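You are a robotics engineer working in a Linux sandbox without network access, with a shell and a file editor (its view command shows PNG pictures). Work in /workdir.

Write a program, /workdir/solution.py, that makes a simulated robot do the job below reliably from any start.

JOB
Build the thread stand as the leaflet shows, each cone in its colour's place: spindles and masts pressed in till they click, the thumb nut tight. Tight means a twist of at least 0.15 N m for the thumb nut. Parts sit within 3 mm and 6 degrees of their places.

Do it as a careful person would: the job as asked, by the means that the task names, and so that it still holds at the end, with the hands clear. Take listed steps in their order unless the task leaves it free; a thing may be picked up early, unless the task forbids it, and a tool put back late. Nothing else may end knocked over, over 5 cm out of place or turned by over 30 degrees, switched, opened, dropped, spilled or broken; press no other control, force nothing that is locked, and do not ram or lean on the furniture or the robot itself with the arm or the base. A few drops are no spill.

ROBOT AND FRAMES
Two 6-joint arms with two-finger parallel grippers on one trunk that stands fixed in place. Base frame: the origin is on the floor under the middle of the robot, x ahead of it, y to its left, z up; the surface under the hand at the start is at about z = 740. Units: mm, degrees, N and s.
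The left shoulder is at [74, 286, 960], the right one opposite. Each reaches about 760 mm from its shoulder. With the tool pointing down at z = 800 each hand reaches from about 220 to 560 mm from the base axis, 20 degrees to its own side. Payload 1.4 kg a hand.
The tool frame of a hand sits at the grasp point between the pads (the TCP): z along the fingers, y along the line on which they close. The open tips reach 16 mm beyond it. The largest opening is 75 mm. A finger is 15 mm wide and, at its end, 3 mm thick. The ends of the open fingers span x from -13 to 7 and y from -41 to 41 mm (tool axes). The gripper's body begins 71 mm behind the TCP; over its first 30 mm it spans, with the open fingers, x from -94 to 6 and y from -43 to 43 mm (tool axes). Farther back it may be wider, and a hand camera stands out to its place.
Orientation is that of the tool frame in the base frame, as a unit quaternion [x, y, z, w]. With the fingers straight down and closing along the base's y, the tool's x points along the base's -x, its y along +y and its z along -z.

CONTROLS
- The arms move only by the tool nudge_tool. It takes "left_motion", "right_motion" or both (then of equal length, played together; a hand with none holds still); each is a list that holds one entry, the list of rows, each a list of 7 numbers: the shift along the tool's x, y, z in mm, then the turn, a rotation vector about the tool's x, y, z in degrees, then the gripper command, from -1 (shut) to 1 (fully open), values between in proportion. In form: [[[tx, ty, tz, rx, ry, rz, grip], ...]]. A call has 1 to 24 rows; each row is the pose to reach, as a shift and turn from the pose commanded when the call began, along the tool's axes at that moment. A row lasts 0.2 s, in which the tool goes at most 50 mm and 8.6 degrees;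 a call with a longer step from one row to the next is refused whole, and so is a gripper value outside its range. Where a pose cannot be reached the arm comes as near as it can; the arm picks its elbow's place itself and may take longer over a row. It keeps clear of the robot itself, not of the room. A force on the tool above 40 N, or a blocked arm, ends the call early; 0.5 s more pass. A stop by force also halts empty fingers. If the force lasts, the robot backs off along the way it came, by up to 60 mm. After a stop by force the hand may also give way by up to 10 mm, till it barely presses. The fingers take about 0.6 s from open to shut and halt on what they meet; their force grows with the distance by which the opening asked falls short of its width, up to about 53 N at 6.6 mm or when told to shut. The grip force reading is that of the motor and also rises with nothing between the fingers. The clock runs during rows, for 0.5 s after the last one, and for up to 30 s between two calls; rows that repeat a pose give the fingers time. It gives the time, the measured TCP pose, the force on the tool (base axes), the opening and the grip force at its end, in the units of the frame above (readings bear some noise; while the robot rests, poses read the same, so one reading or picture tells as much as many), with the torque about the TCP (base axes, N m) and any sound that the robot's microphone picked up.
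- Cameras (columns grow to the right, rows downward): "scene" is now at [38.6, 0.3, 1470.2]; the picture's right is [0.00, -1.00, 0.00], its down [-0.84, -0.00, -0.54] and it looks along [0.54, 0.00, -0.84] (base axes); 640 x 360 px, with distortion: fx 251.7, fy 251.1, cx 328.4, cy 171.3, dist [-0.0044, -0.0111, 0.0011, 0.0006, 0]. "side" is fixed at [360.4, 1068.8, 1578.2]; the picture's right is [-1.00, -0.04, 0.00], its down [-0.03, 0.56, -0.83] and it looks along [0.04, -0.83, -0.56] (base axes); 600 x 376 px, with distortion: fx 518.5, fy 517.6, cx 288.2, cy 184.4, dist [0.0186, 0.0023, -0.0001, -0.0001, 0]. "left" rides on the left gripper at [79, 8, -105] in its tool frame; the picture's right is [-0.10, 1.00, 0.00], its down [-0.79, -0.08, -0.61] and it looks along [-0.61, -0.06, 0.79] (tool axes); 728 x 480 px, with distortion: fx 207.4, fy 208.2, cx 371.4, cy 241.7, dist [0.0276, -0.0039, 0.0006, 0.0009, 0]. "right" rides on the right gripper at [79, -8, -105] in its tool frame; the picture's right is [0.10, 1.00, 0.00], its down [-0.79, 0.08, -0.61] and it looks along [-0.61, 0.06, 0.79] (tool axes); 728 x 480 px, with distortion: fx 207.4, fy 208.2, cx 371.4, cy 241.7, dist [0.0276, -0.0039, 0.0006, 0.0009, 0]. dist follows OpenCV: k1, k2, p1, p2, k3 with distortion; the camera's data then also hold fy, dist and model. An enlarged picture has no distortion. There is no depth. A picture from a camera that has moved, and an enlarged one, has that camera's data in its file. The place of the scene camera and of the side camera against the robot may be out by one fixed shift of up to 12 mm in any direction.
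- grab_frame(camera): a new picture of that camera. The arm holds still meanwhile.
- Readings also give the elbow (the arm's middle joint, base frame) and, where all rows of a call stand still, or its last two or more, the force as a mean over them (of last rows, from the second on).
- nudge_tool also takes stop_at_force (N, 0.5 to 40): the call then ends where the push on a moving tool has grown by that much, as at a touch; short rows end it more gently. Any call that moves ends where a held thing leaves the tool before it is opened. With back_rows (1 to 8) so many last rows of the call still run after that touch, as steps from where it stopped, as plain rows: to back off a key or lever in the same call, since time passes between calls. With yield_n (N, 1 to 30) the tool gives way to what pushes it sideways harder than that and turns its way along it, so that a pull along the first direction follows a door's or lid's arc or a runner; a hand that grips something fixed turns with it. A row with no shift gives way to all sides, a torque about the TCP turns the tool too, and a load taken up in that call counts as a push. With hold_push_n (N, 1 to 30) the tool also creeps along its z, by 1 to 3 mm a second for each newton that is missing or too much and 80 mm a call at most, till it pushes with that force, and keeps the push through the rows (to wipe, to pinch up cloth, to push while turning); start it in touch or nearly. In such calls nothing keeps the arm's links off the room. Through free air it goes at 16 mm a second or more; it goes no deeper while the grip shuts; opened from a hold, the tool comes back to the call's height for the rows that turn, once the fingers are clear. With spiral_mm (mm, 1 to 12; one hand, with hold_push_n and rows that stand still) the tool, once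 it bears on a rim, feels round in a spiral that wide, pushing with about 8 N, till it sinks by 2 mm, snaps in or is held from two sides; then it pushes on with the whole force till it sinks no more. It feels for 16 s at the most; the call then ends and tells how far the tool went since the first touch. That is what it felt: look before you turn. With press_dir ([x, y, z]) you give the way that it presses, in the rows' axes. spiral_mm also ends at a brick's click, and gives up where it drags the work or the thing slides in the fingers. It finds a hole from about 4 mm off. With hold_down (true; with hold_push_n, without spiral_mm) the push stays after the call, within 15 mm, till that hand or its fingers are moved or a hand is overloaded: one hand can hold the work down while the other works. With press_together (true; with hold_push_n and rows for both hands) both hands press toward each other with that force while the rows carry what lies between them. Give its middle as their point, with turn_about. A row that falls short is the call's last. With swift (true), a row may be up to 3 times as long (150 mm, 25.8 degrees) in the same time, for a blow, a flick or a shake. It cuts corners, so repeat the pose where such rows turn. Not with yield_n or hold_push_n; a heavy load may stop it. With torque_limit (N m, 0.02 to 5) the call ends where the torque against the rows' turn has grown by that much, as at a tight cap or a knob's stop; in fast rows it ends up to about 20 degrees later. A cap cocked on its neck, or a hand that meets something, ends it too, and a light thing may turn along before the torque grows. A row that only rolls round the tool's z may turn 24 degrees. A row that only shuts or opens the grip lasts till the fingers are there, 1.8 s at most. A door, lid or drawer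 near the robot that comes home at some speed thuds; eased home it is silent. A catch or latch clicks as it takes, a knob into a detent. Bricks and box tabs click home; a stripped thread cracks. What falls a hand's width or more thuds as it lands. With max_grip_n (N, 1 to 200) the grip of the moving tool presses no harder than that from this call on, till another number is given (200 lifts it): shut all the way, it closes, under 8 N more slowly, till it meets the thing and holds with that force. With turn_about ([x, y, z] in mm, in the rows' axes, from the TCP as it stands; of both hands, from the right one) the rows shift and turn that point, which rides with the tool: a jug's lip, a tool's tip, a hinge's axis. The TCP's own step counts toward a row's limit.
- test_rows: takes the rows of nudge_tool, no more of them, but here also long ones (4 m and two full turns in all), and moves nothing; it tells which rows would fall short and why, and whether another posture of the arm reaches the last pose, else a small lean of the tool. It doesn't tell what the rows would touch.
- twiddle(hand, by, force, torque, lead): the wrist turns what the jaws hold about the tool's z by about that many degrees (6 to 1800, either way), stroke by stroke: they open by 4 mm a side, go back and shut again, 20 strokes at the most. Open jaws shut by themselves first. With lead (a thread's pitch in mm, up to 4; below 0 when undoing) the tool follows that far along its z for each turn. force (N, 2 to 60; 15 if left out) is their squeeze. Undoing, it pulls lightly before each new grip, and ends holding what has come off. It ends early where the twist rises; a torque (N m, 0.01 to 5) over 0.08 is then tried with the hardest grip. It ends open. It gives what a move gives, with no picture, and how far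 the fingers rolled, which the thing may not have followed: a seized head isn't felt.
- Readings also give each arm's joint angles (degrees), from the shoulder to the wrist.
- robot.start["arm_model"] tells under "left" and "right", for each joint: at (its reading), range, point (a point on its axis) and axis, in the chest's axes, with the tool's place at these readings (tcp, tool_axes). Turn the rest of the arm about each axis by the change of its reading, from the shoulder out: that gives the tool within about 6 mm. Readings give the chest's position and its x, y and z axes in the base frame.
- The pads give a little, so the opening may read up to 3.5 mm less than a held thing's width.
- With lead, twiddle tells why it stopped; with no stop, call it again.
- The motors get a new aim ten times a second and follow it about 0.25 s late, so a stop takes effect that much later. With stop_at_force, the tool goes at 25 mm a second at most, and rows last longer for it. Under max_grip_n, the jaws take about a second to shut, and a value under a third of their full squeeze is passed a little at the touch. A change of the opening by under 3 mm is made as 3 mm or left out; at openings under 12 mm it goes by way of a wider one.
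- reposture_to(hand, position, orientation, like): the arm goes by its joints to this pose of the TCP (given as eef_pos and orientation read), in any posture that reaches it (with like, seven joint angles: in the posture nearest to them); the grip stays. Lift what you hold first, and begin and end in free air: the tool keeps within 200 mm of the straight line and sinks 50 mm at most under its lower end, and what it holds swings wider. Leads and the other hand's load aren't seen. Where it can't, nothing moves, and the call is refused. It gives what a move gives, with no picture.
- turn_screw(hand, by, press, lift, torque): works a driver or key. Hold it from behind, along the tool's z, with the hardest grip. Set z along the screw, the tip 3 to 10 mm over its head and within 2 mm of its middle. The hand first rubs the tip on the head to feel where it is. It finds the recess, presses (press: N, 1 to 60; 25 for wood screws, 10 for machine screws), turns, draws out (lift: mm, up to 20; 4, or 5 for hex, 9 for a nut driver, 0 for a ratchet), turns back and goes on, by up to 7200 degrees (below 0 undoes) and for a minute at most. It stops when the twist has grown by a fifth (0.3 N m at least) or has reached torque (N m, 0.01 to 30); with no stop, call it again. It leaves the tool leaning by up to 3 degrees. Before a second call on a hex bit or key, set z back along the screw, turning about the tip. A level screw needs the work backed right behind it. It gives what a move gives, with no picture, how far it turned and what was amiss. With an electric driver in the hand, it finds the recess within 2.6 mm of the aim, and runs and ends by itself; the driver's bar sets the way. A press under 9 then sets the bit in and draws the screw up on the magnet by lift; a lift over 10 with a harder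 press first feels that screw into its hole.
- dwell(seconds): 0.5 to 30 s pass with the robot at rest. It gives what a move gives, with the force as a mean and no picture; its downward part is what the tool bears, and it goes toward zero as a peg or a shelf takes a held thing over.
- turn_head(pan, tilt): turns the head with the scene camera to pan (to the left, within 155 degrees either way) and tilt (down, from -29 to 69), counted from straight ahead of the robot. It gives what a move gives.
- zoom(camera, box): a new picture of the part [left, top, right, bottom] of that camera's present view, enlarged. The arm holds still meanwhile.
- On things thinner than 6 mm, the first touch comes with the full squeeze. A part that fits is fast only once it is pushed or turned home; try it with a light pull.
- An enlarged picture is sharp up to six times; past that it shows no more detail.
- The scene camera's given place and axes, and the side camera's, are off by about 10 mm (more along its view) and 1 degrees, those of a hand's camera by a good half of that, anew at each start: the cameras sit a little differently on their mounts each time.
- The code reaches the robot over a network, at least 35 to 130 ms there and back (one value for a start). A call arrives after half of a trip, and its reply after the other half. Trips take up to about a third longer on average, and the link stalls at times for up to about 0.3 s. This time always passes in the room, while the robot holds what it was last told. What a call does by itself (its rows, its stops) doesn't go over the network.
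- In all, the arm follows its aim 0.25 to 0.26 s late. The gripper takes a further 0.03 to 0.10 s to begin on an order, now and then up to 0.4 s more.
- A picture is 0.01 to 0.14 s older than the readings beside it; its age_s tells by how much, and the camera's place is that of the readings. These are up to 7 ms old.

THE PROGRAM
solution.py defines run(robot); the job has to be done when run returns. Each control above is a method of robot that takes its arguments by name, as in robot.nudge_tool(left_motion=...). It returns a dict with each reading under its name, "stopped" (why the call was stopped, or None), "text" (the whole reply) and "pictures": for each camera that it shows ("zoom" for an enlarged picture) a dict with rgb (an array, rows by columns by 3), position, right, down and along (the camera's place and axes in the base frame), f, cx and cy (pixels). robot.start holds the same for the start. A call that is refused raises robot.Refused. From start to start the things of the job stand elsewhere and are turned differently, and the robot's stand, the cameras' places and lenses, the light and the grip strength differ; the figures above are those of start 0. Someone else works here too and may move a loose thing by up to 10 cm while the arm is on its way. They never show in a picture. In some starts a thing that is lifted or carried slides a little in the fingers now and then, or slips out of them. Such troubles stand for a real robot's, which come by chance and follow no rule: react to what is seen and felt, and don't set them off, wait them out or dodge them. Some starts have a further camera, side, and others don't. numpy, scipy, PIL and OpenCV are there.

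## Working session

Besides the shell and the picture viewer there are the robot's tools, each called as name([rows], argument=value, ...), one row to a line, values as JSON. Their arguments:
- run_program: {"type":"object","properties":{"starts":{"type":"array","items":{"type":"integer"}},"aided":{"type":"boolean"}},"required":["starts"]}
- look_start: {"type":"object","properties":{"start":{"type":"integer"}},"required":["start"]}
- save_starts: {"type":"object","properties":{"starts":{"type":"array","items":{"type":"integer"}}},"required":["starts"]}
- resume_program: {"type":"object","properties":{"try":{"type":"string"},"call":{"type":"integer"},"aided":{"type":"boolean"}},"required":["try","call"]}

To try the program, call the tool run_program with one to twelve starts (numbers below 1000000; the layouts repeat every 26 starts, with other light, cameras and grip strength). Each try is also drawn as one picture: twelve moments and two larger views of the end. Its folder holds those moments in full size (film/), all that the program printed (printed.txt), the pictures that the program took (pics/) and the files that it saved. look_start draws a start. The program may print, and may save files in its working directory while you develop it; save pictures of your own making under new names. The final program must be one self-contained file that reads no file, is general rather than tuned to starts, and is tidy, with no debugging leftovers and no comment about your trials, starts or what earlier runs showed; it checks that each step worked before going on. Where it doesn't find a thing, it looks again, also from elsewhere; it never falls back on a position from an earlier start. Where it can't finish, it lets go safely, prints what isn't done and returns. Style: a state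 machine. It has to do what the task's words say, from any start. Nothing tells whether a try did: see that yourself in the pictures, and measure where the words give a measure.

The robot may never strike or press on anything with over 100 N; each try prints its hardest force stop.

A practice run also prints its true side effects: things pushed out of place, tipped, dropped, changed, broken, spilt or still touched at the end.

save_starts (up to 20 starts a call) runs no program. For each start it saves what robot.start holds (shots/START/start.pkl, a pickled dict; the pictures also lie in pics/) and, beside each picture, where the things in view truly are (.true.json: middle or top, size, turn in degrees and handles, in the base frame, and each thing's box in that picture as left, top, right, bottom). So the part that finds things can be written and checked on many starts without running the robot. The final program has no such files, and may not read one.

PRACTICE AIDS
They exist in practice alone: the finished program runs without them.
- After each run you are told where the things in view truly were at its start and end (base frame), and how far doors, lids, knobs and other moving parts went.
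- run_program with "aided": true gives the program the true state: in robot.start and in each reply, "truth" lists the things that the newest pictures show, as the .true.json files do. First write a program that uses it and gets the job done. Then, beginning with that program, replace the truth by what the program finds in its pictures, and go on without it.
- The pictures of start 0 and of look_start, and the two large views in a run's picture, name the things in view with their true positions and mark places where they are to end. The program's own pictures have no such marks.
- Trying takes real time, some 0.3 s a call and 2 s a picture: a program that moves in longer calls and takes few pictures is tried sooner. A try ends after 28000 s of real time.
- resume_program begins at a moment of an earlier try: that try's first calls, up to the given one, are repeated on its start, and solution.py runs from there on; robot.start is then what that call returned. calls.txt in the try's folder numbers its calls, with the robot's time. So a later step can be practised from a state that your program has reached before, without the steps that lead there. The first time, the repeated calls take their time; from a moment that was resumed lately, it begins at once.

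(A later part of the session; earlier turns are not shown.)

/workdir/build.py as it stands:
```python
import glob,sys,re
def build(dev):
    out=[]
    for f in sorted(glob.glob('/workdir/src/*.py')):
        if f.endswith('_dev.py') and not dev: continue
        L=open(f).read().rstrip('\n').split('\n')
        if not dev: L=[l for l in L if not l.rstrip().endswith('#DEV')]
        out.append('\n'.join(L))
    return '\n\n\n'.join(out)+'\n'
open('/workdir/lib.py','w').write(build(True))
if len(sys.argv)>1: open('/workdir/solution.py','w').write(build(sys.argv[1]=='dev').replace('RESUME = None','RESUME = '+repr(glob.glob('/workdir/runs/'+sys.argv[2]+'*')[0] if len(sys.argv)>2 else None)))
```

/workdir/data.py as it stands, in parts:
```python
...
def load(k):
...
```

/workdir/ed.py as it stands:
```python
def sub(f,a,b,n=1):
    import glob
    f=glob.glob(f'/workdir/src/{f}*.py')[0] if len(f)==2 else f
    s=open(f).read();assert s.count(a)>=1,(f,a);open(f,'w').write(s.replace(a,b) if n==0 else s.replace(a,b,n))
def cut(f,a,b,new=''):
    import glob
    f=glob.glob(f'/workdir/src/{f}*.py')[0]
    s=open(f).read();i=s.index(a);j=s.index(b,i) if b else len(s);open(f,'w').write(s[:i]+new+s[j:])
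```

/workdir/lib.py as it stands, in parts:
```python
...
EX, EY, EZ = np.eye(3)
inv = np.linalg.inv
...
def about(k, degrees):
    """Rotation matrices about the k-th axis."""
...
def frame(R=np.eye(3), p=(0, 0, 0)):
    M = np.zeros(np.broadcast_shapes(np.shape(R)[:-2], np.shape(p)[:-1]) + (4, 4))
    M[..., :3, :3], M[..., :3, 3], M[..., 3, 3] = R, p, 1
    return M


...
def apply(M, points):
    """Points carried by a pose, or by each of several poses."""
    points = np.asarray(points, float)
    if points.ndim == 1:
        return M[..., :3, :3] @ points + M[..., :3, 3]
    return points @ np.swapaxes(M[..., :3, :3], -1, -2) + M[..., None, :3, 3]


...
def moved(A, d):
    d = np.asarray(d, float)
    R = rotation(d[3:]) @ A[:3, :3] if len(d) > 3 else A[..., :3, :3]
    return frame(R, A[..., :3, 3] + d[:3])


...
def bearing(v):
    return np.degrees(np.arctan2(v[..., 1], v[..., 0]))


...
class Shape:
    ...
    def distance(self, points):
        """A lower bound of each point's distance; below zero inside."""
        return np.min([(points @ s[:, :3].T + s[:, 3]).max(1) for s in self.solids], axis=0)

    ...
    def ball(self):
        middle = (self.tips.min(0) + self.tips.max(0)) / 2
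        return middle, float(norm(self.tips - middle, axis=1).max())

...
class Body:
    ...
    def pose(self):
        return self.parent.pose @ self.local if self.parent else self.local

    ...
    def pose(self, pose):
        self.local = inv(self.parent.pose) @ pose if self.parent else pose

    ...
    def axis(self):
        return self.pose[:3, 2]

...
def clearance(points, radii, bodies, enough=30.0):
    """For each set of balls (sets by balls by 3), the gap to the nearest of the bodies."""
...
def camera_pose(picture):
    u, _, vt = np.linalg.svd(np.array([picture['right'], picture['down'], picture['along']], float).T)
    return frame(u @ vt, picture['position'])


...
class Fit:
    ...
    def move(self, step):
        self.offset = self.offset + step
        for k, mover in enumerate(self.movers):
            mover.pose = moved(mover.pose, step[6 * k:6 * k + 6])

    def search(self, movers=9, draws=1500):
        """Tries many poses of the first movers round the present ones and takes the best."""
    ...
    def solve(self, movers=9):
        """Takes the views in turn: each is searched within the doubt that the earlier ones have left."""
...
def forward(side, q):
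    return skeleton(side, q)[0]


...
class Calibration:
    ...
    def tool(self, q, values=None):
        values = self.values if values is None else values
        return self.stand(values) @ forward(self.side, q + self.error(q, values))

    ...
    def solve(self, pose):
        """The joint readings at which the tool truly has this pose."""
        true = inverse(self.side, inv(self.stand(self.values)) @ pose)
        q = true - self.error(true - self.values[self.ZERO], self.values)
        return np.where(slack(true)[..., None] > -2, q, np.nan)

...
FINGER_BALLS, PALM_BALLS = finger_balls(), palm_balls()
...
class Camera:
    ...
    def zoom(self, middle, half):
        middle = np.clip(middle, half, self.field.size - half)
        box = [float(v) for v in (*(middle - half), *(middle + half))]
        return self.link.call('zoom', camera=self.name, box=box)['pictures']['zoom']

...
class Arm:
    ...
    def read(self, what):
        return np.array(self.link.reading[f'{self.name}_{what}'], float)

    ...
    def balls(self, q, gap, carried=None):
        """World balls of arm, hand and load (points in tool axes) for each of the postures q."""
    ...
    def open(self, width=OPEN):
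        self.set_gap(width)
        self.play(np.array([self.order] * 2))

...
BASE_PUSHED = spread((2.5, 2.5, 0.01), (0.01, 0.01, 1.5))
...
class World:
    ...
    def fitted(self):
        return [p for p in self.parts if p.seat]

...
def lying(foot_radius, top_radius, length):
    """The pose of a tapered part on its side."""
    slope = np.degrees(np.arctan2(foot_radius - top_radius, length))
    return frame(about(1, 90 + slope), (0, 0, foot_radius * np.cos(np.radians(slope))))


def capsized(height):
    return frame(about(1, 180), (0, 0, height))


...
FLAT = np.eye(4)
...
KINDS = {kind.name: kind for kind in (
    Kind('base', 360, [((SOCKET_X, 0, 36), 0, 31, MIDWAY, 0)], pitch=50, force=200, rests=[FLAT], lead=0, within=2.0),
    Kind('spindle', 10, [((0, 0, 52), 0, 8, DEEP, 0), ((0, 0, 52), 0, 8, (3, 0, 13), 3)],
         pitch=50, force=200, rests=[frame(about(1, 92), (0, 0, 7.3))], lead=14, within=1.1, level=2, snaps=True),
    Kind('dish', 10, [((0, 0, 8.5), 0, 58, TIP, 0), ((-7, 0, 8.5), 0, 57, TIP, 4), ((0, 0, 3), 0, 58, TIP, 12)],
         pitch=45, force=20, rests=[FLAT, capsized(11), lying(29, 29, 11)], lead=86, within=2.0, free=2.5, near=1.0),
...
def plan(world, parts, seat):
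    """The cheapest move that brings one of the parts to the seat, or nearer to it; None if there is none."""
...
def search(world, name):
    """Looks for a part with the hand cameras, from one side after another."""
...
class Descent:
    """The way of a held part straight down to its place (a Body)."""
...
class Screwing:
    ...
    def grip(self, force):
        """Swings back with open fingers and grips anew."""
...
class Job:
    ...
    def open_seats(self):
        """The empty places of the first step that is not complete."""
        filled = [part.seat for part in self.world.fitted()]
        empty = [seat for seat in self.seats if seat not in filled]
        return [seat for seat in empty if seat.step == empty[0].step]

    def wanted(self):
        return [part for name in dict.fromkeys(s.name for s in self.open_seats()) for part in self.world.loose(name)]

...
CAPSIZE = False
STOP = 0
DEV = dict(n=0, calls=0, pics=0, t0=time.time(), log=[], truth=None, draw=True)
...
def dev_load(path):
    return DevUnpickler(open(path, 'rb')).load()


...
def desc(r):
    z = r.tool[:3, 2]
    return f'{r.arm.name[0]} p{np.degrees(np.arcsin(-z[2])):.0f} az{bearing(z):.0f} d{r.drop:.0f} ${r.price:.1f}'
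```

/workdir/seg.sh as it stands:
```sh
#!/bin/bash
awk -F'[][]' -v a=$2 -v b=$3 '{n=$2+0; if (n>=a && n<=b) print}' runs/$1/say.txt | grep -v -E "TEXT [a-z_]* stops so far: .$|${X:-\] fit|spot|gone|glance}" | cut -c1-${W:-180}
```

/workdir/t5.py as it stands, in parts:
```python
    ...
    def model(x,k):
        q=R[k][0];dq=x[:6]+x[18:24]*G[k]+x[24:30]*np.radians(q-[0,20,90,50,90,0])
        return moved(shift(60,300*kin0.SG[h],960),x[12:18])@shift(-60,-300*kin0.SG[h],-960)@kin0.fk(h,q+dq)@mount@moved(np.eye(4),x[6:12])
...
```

run_program(starts=[246,238,240], aided=true)

```text
start 246: the program ran to its end; ended at 1366 s after 725 calls; force stops 0; side effects: none; picture: runs/041_start246/film.png
truly, at the start (base frame, mm): cone dish middle [600.0, 352.0, 754.0], turned 178.0 degrees; cone holder middle [392.0, 253.0, 771.0], turned -55.0 degrees; navy thread cone middle [488.0, 245.0, 801.0], turned 69.0 degrees; cone dish middle [349.0, -20.0, 754.0], turned -108.0 degrees; cone holder middle [341.0, 184.0, 771.0], turned -12.0 degrees; pink thread cone middle [586.0, 196.0, 801.0], turned 81.0 degrees; cone dish middle [432.0, 133.0, 754.0], turned 46.0 degrees; cone holder middle [681.0, 117.0, 754.0], turned 80.0 degrees; yellow thread cone middle [758.0, 214.0, 792.0], turned -106.0 degrees; thread guide middle [410.0, -506.0, 753.0], turned -167.0 degrees; spacer collar middle [380.0, -415.0, 761.0], turned -90.0 degrees; spindle middle [380.0, -240.0, 802.0], turned -90.0 degrees; spindle middle [380.0, -295.0, 802.0], turned -90.0 degrees; spindle middle [380.0, -350.0, 802.0], turned -90.0 degrees; black mast middle [455.0, -250.0, 818.0], turned -90.0 degrees; silver mast middle [455.0, -325.0, 826.0], turned -90.0 degrees
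truly, at the end (base frame, mm): cone dish middle [500.0, -50.0, 774.0], turned 148.0 degrees; cone holder middle [500.0, 35.0, 795.0], turned -78.0 degrees; navy thread cone middle [501.0, 36.0, 825.0], turned 49.0 degrees; cone dish middle [499.0, -135.0, 774.0], turned -139.0 degrees; cone holder middle [499.0, -50.0, 795.0], turned -53.0 degrees; pink thread cone middle [499.0, -49.0, 825.0], turned 42.0 degrees; cone dish middle [499.0, 35.0, 774.0], turned 35.0 degrees; cone holder middle [499.0, -135.0, 795.0], turned 78.0 degrees; yellow thread cone middle [498.0, -135.0, 825.0], turned -119.0 degrees; thread guide middle [535.0, -49.0, 1002.0], turned -92.0 degrees; spacer collar middle [567.0, -50.0, 1014.0], turned -34.0 degrees; spindle middle [500.0, -50.0, 805.0], turned -70.0 degrees; spindle middle [499.0, -135.0, 805.0], turned -82.0 degrees; spindle middle [500.0, 35.0, 805.0], turned -61.0 degrees; black mast middle [567.0, -50.0, 838.0], turned -90.0 degrees; silver mast middle [567.0, -50.0, 956.0], turned -90.0 degrees
The thread stand is built, and its nut is tight at 0.45 N m.

start 238: the program ran to its end; ended at 1319 s after 701 calls; force stops 0; side effects: none; picture: runs/041_start238/film.png
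truly, at the start (base frame, mm): cone dish middle [499.0, 381.0, 752.0], turned -151.0 degrees; cone holder middle [379.0, 362.0, 771.0], turned -172.0 degrees; navy thread cone middle [791.0, 197.0, 792.0], turned 143.0 degrees; cone dish middle [529.0, 169.0, 754.0], turned -26.0 degrees; cone holder middle [442.0, 242.0, 771.0], turned -10.0 degrees; pink thread cone middle [632.0, 174.0, 801.0], turned -99.0 degrees; cone dish middle [372.0, 35.0, 754.0], turned -23.0 degrees; cone holder middle [449.0, 149.0, 771.0], turned 127.0 degrees; yellow thread cone middle [722.0, 366.0, 762.0], turned 98.0 degrees; thread guide middle [577.0, -311.0, 757.0], turned 54.0 degrees; spacer collar middle [380.0, -415.0, 761.0], turned -90.0 degrees; spindle middle [380.0, -240.0, 802.0], turned -90.0 degrees; spindle middle [380.0, -295.0, 802.0], turned -90.0 degrees; spindle middle [380.0, -350.0, 802.0], turned -90.0 degrees; black mast middle [455.0, -250.0, 818.0], turned -90.0 degrees; silver mast middle [455.0, -325.0, 826.0], turned -90.0 degrees
truly, at the end (base frame, mm): cone dish middle [500.0, -134.0, 774.0], turned 151.0 degrees; cone holder middle [500.0, -134.0, 795.0], turned 154.0 degrees; navy thread cone middle [499.0, 35.0, 825.0], turned 125.0 degrees; cone dish middle [500.0, 35.0, 774.0], turned -55.0 degrees; cone holder middle [499.0, 35.0, 795.0], turned -34.0 degrees; pink thread cone middle [500.0, -50.0, 825.0], turned -127.0 degrees; cone dish middle [500.0, -51.0, 774.0], turned -55.0 degrees; cone holder middle [500.0, -50.0, 795.0], turned 124.0 degrees; yellow thread cone middle [499.0, -133.0, 825.0], turned 104.0 degrees; thread guide middle [535.0, -50.0, 1002.0], turned -91.0 degrees; spacer collar middle [567.0, -51.0, 1014.0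], turned -24.0 degrees; spindle middle [500.0, -50.0, 805.0], turned -59.0 degrees; spindle middle [500.0, 35.0, 805.0], turned -60.0 degrees; spindle middle [500.0, -135.0, 805.0], turned -69.0 degrees; black mast middle [567.0, -50.0, 838.0], turned -90.0 degrees; silver mast middle [567.0, -50.0, 956.0], turned -90.0 degrees
The thread stand is built, and its nut is tight at 0.33 N m.

start 240: the program ran to its end; ended at 1371 s after 746 calls; force stops 0; side effects: none; picture: runs/041_start240/film.png
truly, at the start (base frame, mm): cone dish middle [506.0, 312.0, 754.0], turned 116.0 degrees; cone holder middle [369.0, 213.0, 771.0], turned 125.0 degrees; navy thread cone middle [702.0, 433.0, 762.0], turned -44.0 degrees; cone dish middle [521.0, 217.0, 754.0], turned 151.0 degrees; cone holder middle [515.0, 422.0, 762.0], turned 90.0 degrees; pink thread cone middle [596.0, 130.0, 801.0], turned 178.0 degrees; cone dish middle [445.0, 129.0, 754.0], turned -173.0 degrees; cone holder middle [356.0, 433.0, 762.0], turned 81.0 degrees; yellow thread cone middle [769.0, 249.0, 792.0], turned 21.0 degrees; thread guide middle [578.0, -340.0, 757.0], turned -90.0 degrees; spacer collar middle [380.0, -415.0, 761.0], turned -90.0 degrees; spindle middle [380.0, -240.0, 802.0], turned -90.0 degrees; spindle middle [380.0, -295.0, 802.0], turned -90.0 degrees; spindle middle [380.0, -350.0, 802.0], turned -90.0 degrees; black mast middle [455.0, -250.0, 818.0], turned -90.0 degrees; silver mast middle [455.0, -325.0, 826.0], turned -90.0 degrees
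truly, at the end (base frame, mm): cone dish middle [500.0, -136.0, 774.0], turned 104.0 degrees; cone holder middle [499.0, 35.0, 795.0], turned 70.0 degrees; navy thread cone middle [498.0, 35.0, 825.0], turned -99.0 degrees; cone dish middle [500.0, 35.0, 774.0], turned 128.0 degrees; cone holder middle [500.0, -51.0, 795.0], turned -2.0 degrees; pink thread cone middle [500.0, -52.0, 825.0], turned 167.0 degrees; cone dish middle [500.0, -50.0, 774.0], turned 155.0 degrees; cone holder middle [499.0, -136.0, 795.0], turned -25.0 degrees; yellow thread cone middle [499.0, -137.0, 825.0], turned 8.0 degrees; thread guide middle [535.0, -49.0, 1002.0], turned -93.0 degrees; spindle middle [500.0, -50.0, 805.0], turned -53.0 degrees; spindle middle [500.0, 35.0, 805.0], turned -61.0 degrees; spindle middle [499.0, -135.0, 805.0], turned -82.0 degrees; black mast middle [567.0, -50.0, 838.0], turned -90.0 degrees; silver mast middle [567.0, -50.0, 956.0], turned -90.0 degrees; thumb nut middle [566.0, -50.0, 1025.0], turned 145.0 degrees
Trying again, because the cone lies otherwise than planned for.
The thread stand is built, and its nut is tight at 0.38 N m.
```

```bash
cd /workdir && awk '$1>=333 && $1<=370 {printf "%s %s %s; ", $1,$2,substr($4,1,5)}' runs/040_start246/calls.txt; echo; cat > solution.py <<'E'
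def run(robot):
    r = robot.dwell(seconds=0.5)
    for k in ('right_eef_pos', 'right_orientation', 'right_ft_force', 'right_finger_gap', 'right_joint angles', 'left_eef_pos'):
        print(k, r[k])
    robot.grab_frame(camera='right')
    robot.grab_frame(camera='left')
    robot.grab_frame(camera='scene')
    robot.zoom(camera='scene', box=[310, 120, 470, 210])
    robot.zoom(camera='right', box=[270, 180, 480, 320])
E
grep -n "MOVE holder" runs/041_start246/say.txt | cut -c1-170; ./seg.sh 041_start246 262 345 | grep -v "STATE\|measured" | cut -c1-150 | tail -22
```

```text
333 630.8 zoom; 334 633.9 nudge; 335 635.4 nudge; 336 636.8 nudge; 337 638.2 nudge; 338 639.7 nudge; 339 644.8 nudge; 340 646.6 nudge; 341 648.0 nudge; 342 649.7 nudge; 343 651.7 nudge; 344 653.6 nudge; 345 655.3 nudge; 346 660.7 nudge; 347 666.1 nudge; 348 671.6 nudge; 349 673.2 nudge; 350 674.9 dwell; 351 677.7 nudge; 352 677.9 zoom; 353 679.9 nudge; 354 680.3 zoom; 355 682.4 nudge; 356 684.1 nudge; 357 685.6 nudge; 358 687.0 nudge; 359 688.9 nudge; 360 691.1 nudge; 361 692.6 nudge; 362 698.0 nudge; 363 703.5 nudge; 364 708.9 nudge; 365 710.5 nudge; 366 712.2 dwell; 367 715.0 nudge; 368 715.2 zoom; 369 717.2 nudge; 370 717.6 zoom; 
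234:[198] MOVE holder [333.89 165.74 749.09] 0 r p45 az67 d0 $0.9 -> seat r p45 az23 d0 $1.1
265:[227] MOVE holder [383.98 235.54 749.02] 0 r p45 az59 d0 $1.0 -> seat r p45 az34 d0 $1.1
296:[260] MOVE holder [651.76 103.93 757.12] 95 l p42 az-6 d0 $4.5 -> [367.93 215.68 764.85] l p42 az66 d0 $5.4
317:[280] MOVE holder [367.71 214.3  765.31] 94 l p56 az-115 d0 $1.6 -> seat l p30 az-33 d0 $1.4
[269] in hand True [-0.88  0.03  0.02 -0.09 -0.35  0.29] 27.6
[275] push 0.8 -1.5 0.0 [-0.66  0.45 -0.84 14.2  31.81 -3.05] [-0.9 -0.1  2.3]
[280] MOVE holder [367.71 214.3  765.31] 94 l p56 az-115 d0 $1.6 -> seat l p30 az-33 d0 $1.4
[283] grip holder l p56 az-115 d0 $1.6 shift [-0.82  0.79  0.52  2.51 -1.03 -0.07]
[287] gap 27.6 miss [-0.63  0.57 -0.31 -0.43  0.24 -0.23]
[289] in hand True [-0.15 -0.34  0.68  1.14 -0.2  -0.19] 27.6
[297] aligned 2 [ 2.96 -1.17 -5.11 -1.32 -1.85  0.04] [-0.7  -0.08 84.54  0.08  0.1  35.  ]
[299] glided [-1.21 -0.66 79.82  0.02  0.03 34.94]
[300] push 0.9 76.8 0.0 [-0.36  0.8  74.12  0.14 -0.05 35.07] [-3.4  3.4  0.3]
[301] push 0.9 68.4 0.0 [ 0.19  1.28 65.27  0.03 -0.06 35.06] [0.4 0.1 0.4]
[302] push 0.9 50.7 0.0 [-0.26  0.78 47.02  0.33  0.08 35.02] [ 2.6 -3.2 -1. ]
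[303] push 0.9 25.0 0.0 [-0.55  0.47 23.71 -0.   -0.1  34.98] [ 0.4 -0.6  1.5]
[304] push 0.9 3.0 0.0 [-0.78 -0.2   1.09  0.05  0.14 35.11] [0.  1.8 0.4]
[305] push 0.9 0.6 0.0 [-0.56 -0.25 -0.76  0.13  0.06 35.08] [-1.   0.3  1.8]
[309] SEATED holder True [ 0.08 -0.4  -0.44] 1.9 yaw 35.9 601.1 T[499.0, -135.0, 795.0] y80.0 t0
[332] SURVEY base [495.31 -67.52 749.01] missing [] clutter 6
[332] MOVE pink cone [584.19 182.02 749.96] 3 l p37 az1 d0 $0.7 -> seat l p40 az-39 d0 $0.7
[334] grip cone l p37 az1 d0 $0.7 shift [-2.73 -0.18 -1.25 -0.82  2.45 -0.08]
[336] gap 44.4 miss [ 0.52 -0.11 -1.12  0.06 -0.15 -0.02]
[338] in hand True [-0.97  0.23 -1.44  0.4   0.06  0.04] 44.1
[343] aligned 1 [-0.37 -0.49 -5.86 -0.17 -0.12 -0.31] [ -0.72  -0.26  84.25  -0.13   0.07 -40.07]
[345] glided [ -0.42   0.72   0.64   0.12   0.13 -39.95]
```

resume_program(try="040_start246", call=345, aided=true)

```text
start 246: the program ran to its end; ended at 657 s after 6 calls; force stops 0; side effects: cone holder3 is still touched; cone base is still touched; picture: runs/042_start246/film.png
truly, at the start (base frame, mm): cone dish middle [600.0, 352.0, 754.0], turned 178.0 degrees; cone holder middle [392.0, 253.0, 771.0], turned -55.0 degrees; navy thread cone middle [488.0, 245.0, 801.0], turned 69.0 degrees; cone dish middle [349.0, -20.0, 754.0], turned -108.0 degrees; cone holder middle [341.0, 184.0, 771.0], turned -12.0 degrees; pink thread cone middle [586.0, 196.0, 801.0], turned 81.0 degrees; cone dish middle [432.0, 133.0, 754.0], turned 46.0 degrees; cone holder middle [681.0, 117.0, 754.0], turned 80.0 degrees; yellow thread cone middle [758.0, 214.0, 792.0], turned -106.0 degrees; thread guide middle [410.0, -506.0, 753.0], turned -167.0 degrees; spacer collar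 middle [380.0, -415.0, 761.0], turned -90.0 degrees; spindle middle [380.0, -240.0, 802.0], turned -90.0 degrees; spindle middle [380.0, -295.0, 802.0], turned -90.0 degrees; spindle middle [380.0, -350.0, 802.0], turned -90.0 degrees; black mast middle [455.0, -250.0, 818.0], turned -90.0 degrees; silver mast middle [455.0, -325.0, 826.0], turned -90.0 degrees
truly, at the end (base frame, mm): cone dish middle [500.0, -50.0, 774.0], turned 148.0 degrees; cone holder middle [499.0, 34.0, 795.0], turned -78.0 degrees; navy thread cone middle [488.0, 245.0, 801.0], turned 69.0 degrees; cone dish middle [499.0, -135.0, 774.0], turned -138.0 degrees; cone holder middle [499.0, -50.0, 795.0], turned -49.0 degrees; pink thread cone middle [586.0, 196.0, 801.0], turned 81.0 degrees; cone dish middle [500.0, 34.0, 774.0], turned 36.0 degrees; cone holder middle [500.0, -134.0, 827.0], turned 67.0 degrees; yellow thread cone middle [758.0, 214.0, 792.0], turned -106.0 degrees; thread guide middle [410.0, -506.0, 753.0], turned -167.0 degrees; spacer collar middle [380.0, -415.0, 761.0], turned -90.0 degrees; spindle middle [500.0, -50.0, 805.0], turned -70.0 degrees; spindle middle [500.0, -135.0, 805.0], turned -82.0 degrees; spindle middle [500.0, 35.0, 805.0], turned -43.0 degrees; black mast middle [455.0, -250.0, 818.0], turned -90.0 degrees; silver mast middle [455.0, -325.0, 826.0], turned -90.0 degrees
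right_eef_pos [505.0, -131.9, 830.1]
right_orientation [0.779, -0.302, 0.5, 0.229]
right_ft_force [-3.6, -2.2, 5.7]
right_finger_gap 28.3
right_joint angles [41.6, 57.5, 0.0, 89.4, 27.2, 156.5, -99.8]
left_eef_pos [269.2, 498.8, 1033.7]
```

```bash
cd /workdir && cp tmp/final_v2.py solution.py && ls runs/042_start246/pics/*.png | tail -5 && python3 - <<'E'
import glob,cv2,numpy as np,os
P=sorted(glob.glob('runs/042_start246/pics/*.png'),key=lambda f:int(os.path.basename(f).split('_')[0]))[-5:]
a=cv2.resize(cv2.imread(P[3]),(853,480)); b=cv2.imread(P[0])[::-1,::-1]
cv2.imwrite('tmp/m.png',np.hstack([a,b]))
from lib import *
q=np.array([41.6,57.5,89.4,27.2,156.5,-99.8])
T=forward(-1,q); print(T.round(2))
E
sed -n 20,39p src/25_parts.py
```

```text
runs/042_start246/pics/391_right.png
runs/042_start246/pics/392_left.png
runs/042_start246/pics/393_scene.png
runs/042_start246/pics/394_zoom.png
runs/042_start246/pics/395_zoom.png
[[   0.32   -0.7     0.64  505.13]
 [  -0.24   -0.71   -0.66 -131.86]
 [   0.92    0.05   -0.4   830.12]
 [   0.      0.      0.      1.  ]]
]


def mat_shape():
    x, y = MAT_HALF
    return Shape(2.5).rim(rectangle(-x, x, -y, y), 0, hole=True).box(-x, x, -y, y, -9, 0)


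def base_shape():
    shape = Shape().prism(rectangle(-39.1, 89.8, -130, 130, 20), 0, PLATE_TOP, foot=False)
    shape.prism(square(31.0, SOCKET_X), PLATE_TOP, SOCKET_TOP, foot=False)
    for y in (-PITCH_Y, 0, PITCH_Y):
        shape.rim(circle(4.2, (0, y), 20), PLATE_TOP, hole=True)
    return shape.rim(square(12.55, SOCKET_X), SOCKET_TOP, hole=True)


def spindle_shape():
    shape = Shape().drum(0, 1.9, 3, 3.9, top=False).drum(3, 3.9, 14, 3.9, False, False).drum(14, 6.8, 17, 6.8)
    return shape.drum(17, 3.9, 95, 3.9, False, False).drum(95, 3.9, 99, 1.7, False)
```

View /workdir/tmp/m.png

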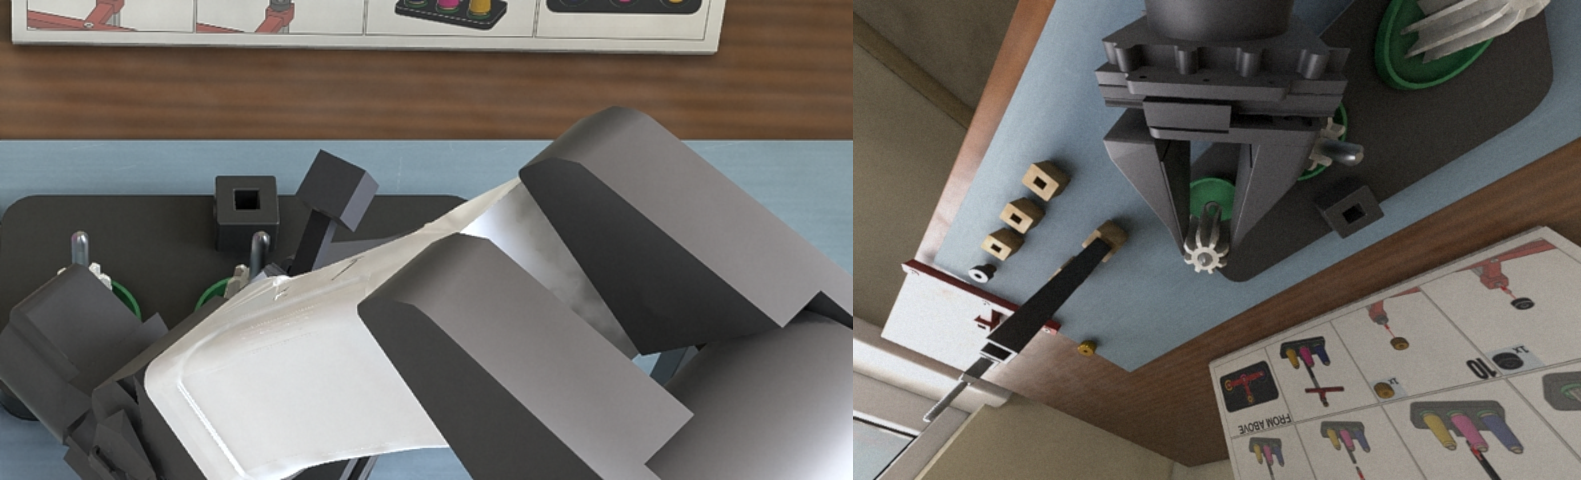

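```bash
cd /workdir
python3 - <<'E'
import glob,json,os,cv2,numpy as np
from lib import *
T=[]
for s in (238,240):
    run=f'runs/040_start{s}'
    calls=[l.split() for l in open(run+'/calls.txt') if l[0].isdigit()]
    pc=[int(c[0]) for c in calls if c[3] in('zoom','grab_frame')]
    P=sorted([f for f in glob.glob(run+'/pics/*.png') if not os.path.basename(f).startswith('000')],key=lambda f:int(os.path.basename(f).split('_')[0]))
    pics=dict(zip(pc,P))
    dw=[int(c[0]) for c in calls if c[3]=='dwell']
    print(s,dw)
    c=max(k for k in pc if k<dw[0])
    print(' '.join(f'{x[0]}:{float(x[1])-float(y[1]):.1f}{x[3][0]}' for x,y in zip(calls[1:],calls) if c<=int(x[0])<=dw[0]+2))
    for k in (c,min(k for k in pc if k>dw[0])):
        j=json.load(open(pics[k].replace('.png','.json'))); print(k,np.round(j['position']),np.round(j['along'],2))
        im=cv2.resize(cv2.imread(pics[k])[::-1,::-1],(400,264)).copy(); cv2.putText(im,f'{s} {k}',(5,22),0,0.7,(0,0,255),2); T.append(im)
cv2.imwrite('tmp/m.png',np.hstack(T))
E
grep -h "MOVE navy" runs/041_start2{38,40}/say.txt | cut -c1-150; grep -n -A14 "^def clearance" src/20_shape.py
```

```text
238 [322, 335, 348]
313:0.0z 314:2.0n 315:1.6n 316:3.0n 317:1.4n 318:5.4n 319:5.4n 320:5.4n 321:1.6n 322:1.6d 323:3.4n 324:0.1z
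313 [395. 101. 891.] [ 0.79 -0.52  0.33]
324 [390. 102. 893.] [ 0.8  -0.49  0.35]
240 [360, 373]
351:0.1z 352:1.8n 353:1.6n 354:2.8n 355:1.4n 356:5.5n 357:5.4n 358:5.4n 359:1.6n 360:1.6d 361:3.5n 362:0.1z
351 [387. 105. 923.] [ 0.83 -0.54  0.11]
362 [386. 107. 924.] [ 0.84 -0.53  0.12]
[298] MOVE navy cone [807.75 216.99 740.17] 1 l p18 az-9 d0 $1.5 -> seat l p17 az-29 d0 $1.3
[302] MOVE navy cone [652.13 385.65 769.09] 96 l p45 az38 d0 $4.4 -> [364.11 134.23 776.8 ] l p45 az57 d0 $5.0
[320] MOVE navy cone [461.39 290.81 776.75] 94 l p79 az73 d0 $3.4 -> [352.68 167.47 776.8 ] l p90 az57 d0 $3.1
[337] MOVE navy cone [354.75 165.71 777.59] 95 l p52 az-123 d0 $1.4 -> seat l p32 az-31 d0 $0.8
[341] MOVE navy cone [355.36 168.07 768.21] 97 l p51 az-122 d0 $3.3 -> seat l p32 az-31 d0 $2.7
177:def clearance(points, radii, bodies, enough=30.0):
178-    """For each set of balls (sets by balls by 3), the gap to the nearest of the bodies."""
179-    flat = points.reshape(-1, 3)
180-    radii = np.broadcast_to(radii, points.shape[:2]).ravel()
181-    low, high = flat.min(0), flat.max(0)
182-    gaps = np.full(len(flat), enough)
183-    for body in bodies:
184-        middle, reach = body.middle, body.shape.ball[1] + enough
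185-        if norm(middle - np.clip(middle, low, high)) > reach + radii.max():
186-            continue
187-        near = np.flatnonzero(((flat - middle) ** 2).sum(1) < (reach + radii) ** 2)
188-        if len(near):
189-            found = body.shape.distance(apply(inv(body.pose), flat[near])) - radii[near]
190-            gaps[near] = np.minimum(gaps[near], found)
191-    return gaps.reshape(points.shape[:2]).min(1)
```

View /workdir/tmp/m.png

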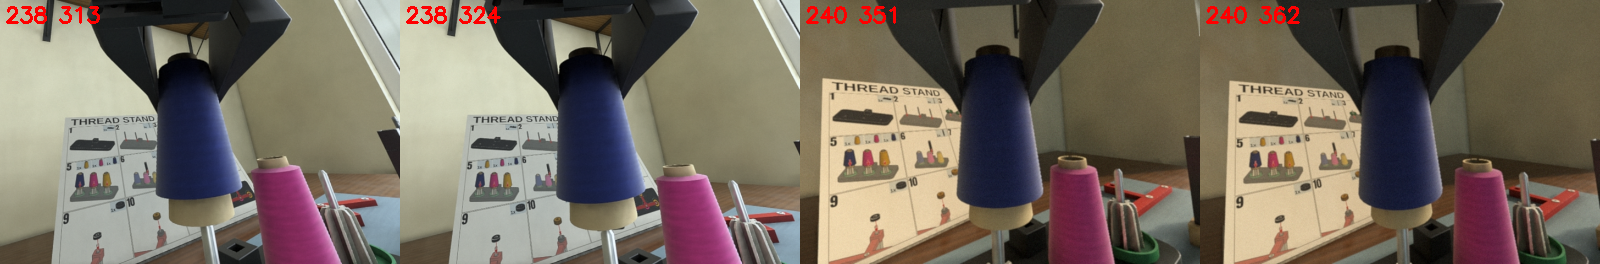

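```bash
cd /workdir && python3 - <<'E'
import glob,re
import numpy as np
rows={}
for f in sorted(glob.glob('runs/03[014]_*/say.txt')+glob.glob('runs/041_*/say.txt')):
    L=open(f).read().split('\n'); name=None; last=None; drop=0; n=0
    for l in L:
        m=re.search(r'MOVE (.+?) \[.*-> seat (\w) p(-?\d+) az(-?\d+) d(\d+)',l)
        if m: name=m[1].split()[-1]; drop=int(m[5]); last=None; n=0
        m=re.search(r'\] (glided|push \S+ \S+ \S+) \[\s*(\S+)\s+(\S+)\s+(\S+)',l)
        if m: last=float(m[4]); n+= m[1].startswith('push 1.5')
        if ('SEATED' in l or 'does not go into' in l) and name and last is not None:
            rows.setdefault(name,[]).append((round(last-drop,1),n,'SEATED' in l,f[5:17],l.split(']')[0][1:])); last=None; n=0
for k in ('dish','holder','cone'):
    r=rows[k]; h=np.array([x[0] for x in r])
    print(k,len(r),np.percentile(h,[5,25,50,75,95]).round(1),[x for x in r if x[0]>2.4 or not x[2] or x[1]>0][:14])
E
```

```text
dish 117 [-1.2 -0.8 -0.5 -0.1  0.7] [(-0.8, 1, True, '030_start55/', '177'), (-0.4, 1, True, '030_start55/', '199'), (-1.0, 2, True, '030_start60/', '217'), (-0.0, 2, True, '030_start60/', '240'), (-0.8, 1, True, '030_start60/', '262'), (0.3, 3, True, '030_start61/', '165'), (-0.4, 1, True, '030_start61/', '185'), (-0.3, 1, True, '030_start61/', '206'), (-0.5, 2, True, '030_start63/', '147'), (-1.8, 1, True, '030_start63/', '168'), (0.9, 1, True, '030_start66/', '140'), (-0.6, 2, True, '030_start66/', '161'), (-0.2, 2, True, '030_start66/', '182'), (-0.9, 2, True, '030_start68/', '176')]
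holder 111 [-0.9 -0.6 -0.3  0.2  1.6] [(3.2, 0, True, '030_start69/', '455'), (-0.6, 1, True, '031_start85/', '247')]
cone 112 [-0.8 -0.6 -0.2  0.1  0.9] [(3.4, 1, True, '031_start90/', '398'), (6.9, 3, False, '034_start217', '331'), (2.9, 1, True, '034_start217', '345'), (3.3, 0, True, '041_start240', '359')]
```

```bash
cd /workdir && W=140 ./seg.sh 034_start217 312 346 | grep -v "STATE\|TEXT"; echo; W=140 ./seg.sh 041_start240 345 360 | grep -v "STATE\|TEXT"; sed -n 62,68p src/25_parts.py
```

```text
[312] measured cone [0.75, 0.75] 0
[312] grip cone l p33 az10 d0 $0.8 shift [ 1.17 -1.49  0.63  0.15  0.27 -0.12]
[315] gap 43.0 miss [-1.76  0.1  -0.86  0.26  0.36 -0.13]
[317] measured cone [0.77, 0.77, 0.5, 0.29] 0
[317] in hand True [ 0.09 -0.05 -1.64 -0.19  0.79 -0.08] 43.0
[322] measured cone [0.76, 0.76, 0.77, 0.5] 0
[324] aligned 1 [ 1.51  0.74 -1.58 -1.7  -0.44  0.05] [ -1.1    0.79  84.04   0.09   0.32 -40.03]
[326] glided [  1.52  -2.23   6.48  -0.17  -0.91 -40.13]
[327] push 0.9 3.5 0.0 [  1.08  -1.08   6.39  -0.1   -0.52 -39.77] [-0.6  0.7  1.1]
[328] push 1.5 6.4 2.0 [  0.24   1.49   6.67  -0.12   0.51 -40.14] [-1.7 -0.5  0.2]
[329] push 1.5 6.7 3.5 [  1.23   0.65   6.52  -0.11   0.43 -40.  ] [-1.4  0.1 -0.5]
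[330] push 1.5 6.5 5.0 [  2.24   0.27   6.88  -0.25   0.34 -40.2 ] [-1.4  0.   0.2]
[331] TROUBLE Setback('the navy cone does not go into its place')
[334] measured cone [0.75, 0.75, 0.76, 0.46] 0
[334] in hand True [-5.21  3.09  9.22 -1.37  0.86 -0.37] 39.7
[336] measured cone [0.73, 0.73, 0.47, 0.36] 0
[337] aligned 1 [-1.13  0.38 -8.25 -0.45 -0.31 -0.42] [ -0.09   0.08  85.32   0.04  -0.01 -41.1 ]
[339] glided [  3.72  -1.87   4.03  -0.16  -1.07 -41.15]
[340] push 0.9 3.0 0.0 [  2.98  -2.05   4.5   -0.28  -0.72 -40.79] [ 1.9 -0.9 -0.6]
[341] push 1.5 4.5 2.0 [  2.43   0.29   2.9    0.02   0.1  -41.04] [-0.1 -1.2 -0.2]
[345] measured cone [0.88, 0.87] 0
[345] SEATED navy cone True [-0.76  2.13 -0.35] 0.4 yaw -41.0 705.3 T[500.0, 37.0, 825.0] y35.0 t0
[346] MOVE yellow cone [671.86 238.66 768.3 ] 95 l p45 az-2 d0 $4.0 -> [380.81 134.23 776.8 ] l p45 az57 d0 $4.9

[345] gap 41.7 miss [-0.89 -0.78 -1.63  0.    0.34  0.1 ]
[347] measured cone [0.71, 0.7, 0.49, 0.33] 0
[347] in hand True [-0.77 -1.38 -3.49  0.65 -0.41  0.32] 41.7
[351] measured cone [0.73, 0.71, 0.5, 0.35] 0
[352] aligned 1 [ 1.02  0.29 -5.84 -0.06 -0.12 -0.15] [ -0.9    0.89  83.92  -0.03   0.16 -29.78]
[354] glided [  3.57  -2.79   2.97  -0.15  -0.48 -30.29]
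[355] push 0.9 2.5 0.0 [  3.59  -1.92   3.3   -0.26  -0.67 -30.27] [ 0.8 -0.4 -0.9]
[359] measured cone [0.75, 0.77] 0
[359] SEATED navy cone True [-2.32 -0.12 -0.38] 0.5 yaw -30.4 664.2 T[499.0, 35.0, 825.0] y-99.0 t0
[360] MOVE yellow cone [752.7  237.89 740.06] 0 l p25 az-10 d0 $1.0 -> seat l p25 az-21 d0 $1.5
def cone_shape():
    shape = Shape().drum(0, 20.1, 8, 19.6, top=False).drum(8.7, 27.7, 96, 19.6).rim(circle(18.6), 0, -1, True)
    return shape.drum(98, 12.4, 105, 11.9, False).rim(circle(10.3), 105, hole=True)


def black_shape():
    shape = Shape().prism(square(12), 0, 22.5, top=False).prism(square(17.7), 22.3, 132)
```

```bash
cd /workdir && cp lib.py tmp/lib_v2.py && grep -n "spare_sites(" src/*.py | cut -c1-140 && python3 - <<'E'
from ed import sub
sub('55', "rests=[FLAT, lying(15.9, 12.6, 40), capsized(45)], lead=82, within=1.5, drop=24),",
          "rests=[FLAT, lying(15.9, 12.6, 40), capsized(45)], lead=82, within=1.5, near=20, drop=24),")
sub('55', "lead=82, within=2.5, free=0, drop=6),", "lead=82, within=2.5, free=0, near=10, drop=6),")
sub('55', '''                hand = arm.balls(arm.model.solve(np.array([low, moved(low, standoff / 2)])), gap)
                brush = 2 * max(4 - clearance(*hand, self.world.clutter).min(), 0)
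                price += 6 / min(way_up, around, way_in) + drop / 8 + brush + (22 - play) / 4
''', '''                centres, radii = arm.balls(arm.model.solve(np.array([low, moved(low, standoff / 2)])), gap)
                bulk = slice(2 * len(FINGER_BALLS), None)
                brush = 2 * max(4 - clearance(centres, radii, self.world.clutter).min(), 0)
                graze = max(8 - clearance(centres[:, bulk], radii[bulk], [self.world.base]).min(), 0)
                price += 6 / min(way_up, around, way_in) + drop / 8 + brush + graze + (22 - play) / 4
''')
sub('55', '''def spare_sites(world, part, count=90):
    """Free places within easy reach where the part could be put down for a new grip."""''',
'''def spare_sites(world, part, may_lie=False):
    """Free places within easy reach where the part could be put down for a new grip; if it may, also on its side."""''')
sub('55', "    may_lie = part.axis[2] < 0.9 or kind.snaps\n", "    may_lie = may_lie or part.axis[2] < 0.9 or kind.snaps\n")
sub('55', "share = 14 if kind.round and rest is FLAT else count", "share = 14 if kind.round and rest is FLAT else 90")
sub('60', '''    if start_afresh or not seated:
        for site in sorted(spare_sites(world, move.part), key=lambda site: site.price.min()):
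''', '''    for may_lie in (False, True) if start_afresh or not seated else ():
        for site in sorted(spare_sites(world, move.part, may_lie), key=lambda site: site.price.min()):
''')
sub('60', '''        if not home:
            self.world.base_play = BASE_PUSHED
''', '''        if not home:
            arm.missed.append(self.reach.tool)
            self.world.base_play = BASE_PUSHED
''')
E
python3 build.py
cat > tmp/cmp.py <<'E'
import sys,glob,importlib,pickle
sys.path[:0]=['/workdir','/workdir/tmp']
from multiprocessing import Pool
def one(a):
    name,f=a
    L=importlib.import_module(name); L.say=lambda *a:None
    job=L.dev_load(f)[0]; w=job.world
    if not job.open_seats() or not job.wanted(): return None
    m=next(filter(None,(L.plan(w,job.wanted(),s) for s in job.open_seats())),None)
    return m and (m.part.name,L.desc(m.taking),bool(m.seat),L.desc(m.putting))
if __name__=='__main__':
    F=sorted(glob.glob('/workdir/runs/041_*/ck/*_choose.pkl')+glob.glob('/workdir/runs/034_start21[3569]/ck/*_choose.pkl'))
    with Pool(6) as p: A=p.map(one,[('lib_v2',f) for f in F]); B=p.map(one,[('lib',f) for f in F])
    print(len(F),sum(a is not None for a in A),sum(a!=b for a,b in zip(A,B)))
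    for f,a,b in zip(F,A,B):
        if a!=b: print(f[14:40],a,'=>',b)
E
OMP_NUM_THREADS=1 OPENBLAS_NUM_THREADS=1 timeout 550 python3 tmp/cmp.py | cut -c1-200 | head -30
```

```text
src/55_plan.py:199:def spare_sites(world, part, count=90):
src/55_plan.py:246:                chain = cheapest_chain([source, target] + (spare_sites(world, source.part) if spare else []))
src/55_plan.py:260:            for site in spare_sites(world, neighbour):
src/60_steps.py:245:        for site in sorted(spare_sites(world, move.part), key=lambda site: site.price.min()):
src/95_dev.py:124:        sites = spare_sites(world, part)
163 147 1
034_start215/ck/511_choose ('guide', 'r p45 az16 d0 $2.0', False, 'r p45 az107 d0 $5.2') => ('guide', 'r p45 az16 d0 $2.0', False, 'r p45 az107 d0 $9.6')
```

```bash
cd /workdir && ls runs/041_start246/ck | sort -n | sed -n '30,44p' | tr '\n' ' '; cat > tmp/cmp2.py <<'E'
import sys,glob,importlib,numpy as np
sys.path[:0]=['/workdir','/workdir/tmp']
from multiprocessing import Pool
F=sorted(glob.glob('/workdir/runs/041_start246/ck/*_choose.pkl'),key=lambda f:abs(int(f.split('/')[-1].split('_')[0])-279))[0]
def one(a):
    name,yaw=a
    L=importlib.import_module(name); L.say=lambda *a:None
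    job=L.dev_load(F)[0]; w=job.world; p=job.wanted()[0]
    rest=L.KINDS['holder'].rests[1]
    c=L.apply(w.base.pose,(-89,-38,0))
    p.pose=L.frame(L.about(2,yaw),(c[0],c[1],L.MAT_TOP))@L.frame(p=-L.apply(rest,p.shape.ball[0])*(1,1,0))@rest; p.onward=[]
    m=L.plan(w,[p],job.open_seats()[0])
    if not m: return None
    r=m.putting; ce,ra=r.arm.balls(r.arm.model.solve(np.array([L.moved(r.tool,L.EZ*r.drop)])),r.gap); k=2*len(L.FINGER_BALLS)
    return bool(m.seat),L.desc(r),round(L.clearance(ce[:,k:],ra[k:],[w.base]).min(),1)
if __name__=='__main__':
    Y=range(0,360,20)
    with Pool(6) as p: A=p.map(one,[('lib_v2',y) for y in Y]); B=p.map(one,[('lib',y) for y in Y])
    print('none',A.count(None),B.count(None))
    for y,a,b in zip(Y,A,B):
        if a!=b or (b and b[2]<8): print(y,a,'=>',b)
E
OMP_NUM_THREADS=1 OPENBLAS_NUM_THREADS=1 timeout 500 python3 tmp/cmp2.py | sed 's/np.float64//g'
python3 build.py dev 041_start246/ck/289_insert.pkl && sed -i 's/^STOP = 0/STOP = 2/' solution.py && cat >> solution.py <<'E'


_feel, _spare, _left = Descent.feel, spare_sites, [3]
def _fail(self, level, near):
    ok = _feel(self, max(level, 30) if _left[0] else level, near)
    if _left[0]:
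        _left[0] -= 1
        return False
    return ok
Descent.feel = _fail
def spare_sites(world, part, may_lie=False):
    sites = _spare(world, part, may_lie)
    return [s for s in sites if s.pose[2, 2] < 0.5] if part.parent else sites
E
grep -n "^RESUME" solution.py
```

```text
235_carry.pkl 236_insert.pkl 258_check.pkl 259_choose.pkl 268_carry.pkl 279_choose.pkl 288_carry.pkl 289_insert.pkl 308_check.pkl 309_choose.pkl 310_survey.pkl 332_choose.pkl 337_carry.pkl 338_insert.pkl 349_check.pkl none 0 0
2765:RESUME = '/workdir/runs/041_start246/ck/289_insert.pkl'
```

```bash
cd /workdir && python3 - <<'E'
from lib import *
import lib; lib.say=lambda *a:None
job=dev_load('runs/041_start246/ck/279_choose.pkl')[0]; w=job.world; arm=w.arms[1]
q=np.array([[41.6,57.5,89.4,27.2,156.5,-99.8]])
T=arm.model.tool(q[0]); seat=job.open_seats()[0]
print('tcp-seat',T[:3,3]-seat.at,'pitch',np.degrees(np.arcsin(-T[2,2])).round(1),'az',bearing(T[:3,2]).round(1),'roll y_z',T[2,1].round(2))
def show(q,gap):
    c,r=arm.balls(q,gap); out=[]
    for b in [w.base,w.mat]+w.fitted():
        d=b.shape.distance(apply(inv(b.pose),c[0]))-r; k=d.argmin()
        if d[k]<14: out.append((b.kind,round(d[k],1),apply(inv(arm.model.tool(q[0])),c[0,k]).round().tolist(),apply(inv(w.base.pose),c[0,k]).round().tolist()))
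    print(*out,sep='\n'); print()
show(q,28)
for h in (24,):
    T2=T.copy(); T2[:3,3]=seat.at+EZ*(30+h); show(arm.model.solve(T2[None]),40)
E
```

```text
tcp-seat [-3.1   5.15 58.71] pitch 22.9 az -44.2 roll y_z -0.01
('base', np.float64(4.8), [-99.0, -38.0, -72.0], [-50.0, 22.0, 20.0])
('mat', np.float64(13.1), [-99.0, 38.0, -72.0], [-104.0, -32.0, 19.0])
('spindle', np.float64(8.4), [3.0, 17.0, -13.0], [-23.0, -85.0, 90.0])
('spindle', np.float64(5.6), [-23.0, -26.0, -56.0], [-28.0, -19.0, 83.0])
('holder', np.float64(4.5), [-41.0, -26.0, -56.0], [-32.0, -14.0, 67.0])
('dish', np.float64(7.5), [-74.0, -38.0, -72.0], [-43.0, 15.0, 43.0])

('base', np.float64(1.5), [-86.0, -38.0, -72.0], [-44.0, 13.0, 27.0])
('mat', np.float64(8.4), [-99.0, 38.0, -72.0], [-101.0, -37.0, 14.0])
('spindle', np.float64(11.7), [3.0, -23.0, -13.0], [9.0, -61.0, 86.0])
('spindle', np.float64(7.1), [-6.0, -32.0, -56.0], [-16.0, -24.0, 95.0])
('holder', np.float64(0.8), [-58.0, -32.0, -56.0], [-30.0, -10.0, 47.0])
('dish', np.float64(4.1), [-74.0, -38.0, -72.0], [-40.0, 9.0, 38.0])
```

resume_program(try="041_start246", call=289, aided=true)

```text
start 246: the program ran to its end; ended at 769 s after 105 calls; force stops 0; side effects: none; picture: runs/043_start246/film.png
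truly, at the start (base frame, mm): cone dish middle [600.0, 352.0, 754.0], turned 178.0 degrees; cone holder middle [392.0, 253.0, 771.0], turned -55.0 degrees; navy thread cone middle [488.0, 245.0, 801.0], turned 69.0 degrees; cone dish middle [349.0, -20.0, 754.0], turned -108.0 degrees; cone holder middle [341.0, 184.0, 771.0], turned -12.0 degrees; pink thread cone middle [586.0, 196.0, 801.0], turned 81.0 degrees; cone dish middle [432.0, 133.0, 754.0], turned 46.0 degrees; cone holder middle [681.0, 117.0, 754.0], turned 80.0 degrees; yellow thread cone middle [758.0, 214.0, 792.0], turned -106.0 degrees; thread guide middle [410.0, -506.0, 753.0], turned -167.0 degrees; spacer collar middle [380.0, -415.0, 761.0], turned -90.0 degrees; spindle middle [380.0, -240.0, 802.0], turned -90.0 degrees; spindle middle [380.0, -295.0, 802.0], turned -90.0 degrees; spindle middle [380.0, -350.0, 802.0], turned -90.0 degrees; black mast middle [455.0, -250.0, 818.0], turned -90.0 degrees; silver mast middle [455.0, -325.0, 826.0], turned -90.0 degrees
truly, at the end (base frame, mm): cone dish middle [500.0, -50.0, 774.0], turned 148.0 degrees; cone holder middle [500.0, 35.0, 795.0], turned -78.0 degrees; navy thread cone middle [488.0, 245.0, 801.0], turned 69.0 degrees; cone dish middle [499.0, -135.0, 774.0], turned -139.0 degrees; cone holder middle [499.0, -50.0, 795.0], turned -52.0 degrees; pink thread cone middle [499.0, -51.0, 825.0], turned 42.0 degrees; cone dish middle [499.0, 35.0, 774.0], turned 36.0 degrees; cone holder middle [500.0, -134.0, 795.0], turned 67.0 degrees; yellow thread cone middle [758.0, 214.0, 792.0], turned -106.0 degrees; thread guide middle [410.0, -506.0, 753.0], turned -167.0 degrees; spacer collar middle [380.0, -415.0, 761.0],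 turned -90.0 degrees; spindle middle [500.0, -50.0, 805.0], turned -70.0 degrees; spindle middle [500.0, -135.0, 805.0], turned -82.0 degrees; spindle middle [500.0, 35.0, 805.0], turned -61.0 degrees; black mast middle [455.0, -250.0, 818.0], turned -90.0 degrees; silver mast middle [455.0, -325.0, 826.0], turned -90.0 degrees
Trying again, because the holder does not go into its place.
Trying again, because the holder does not go into its place.
Trying again, because the holder does not go into its place.
```

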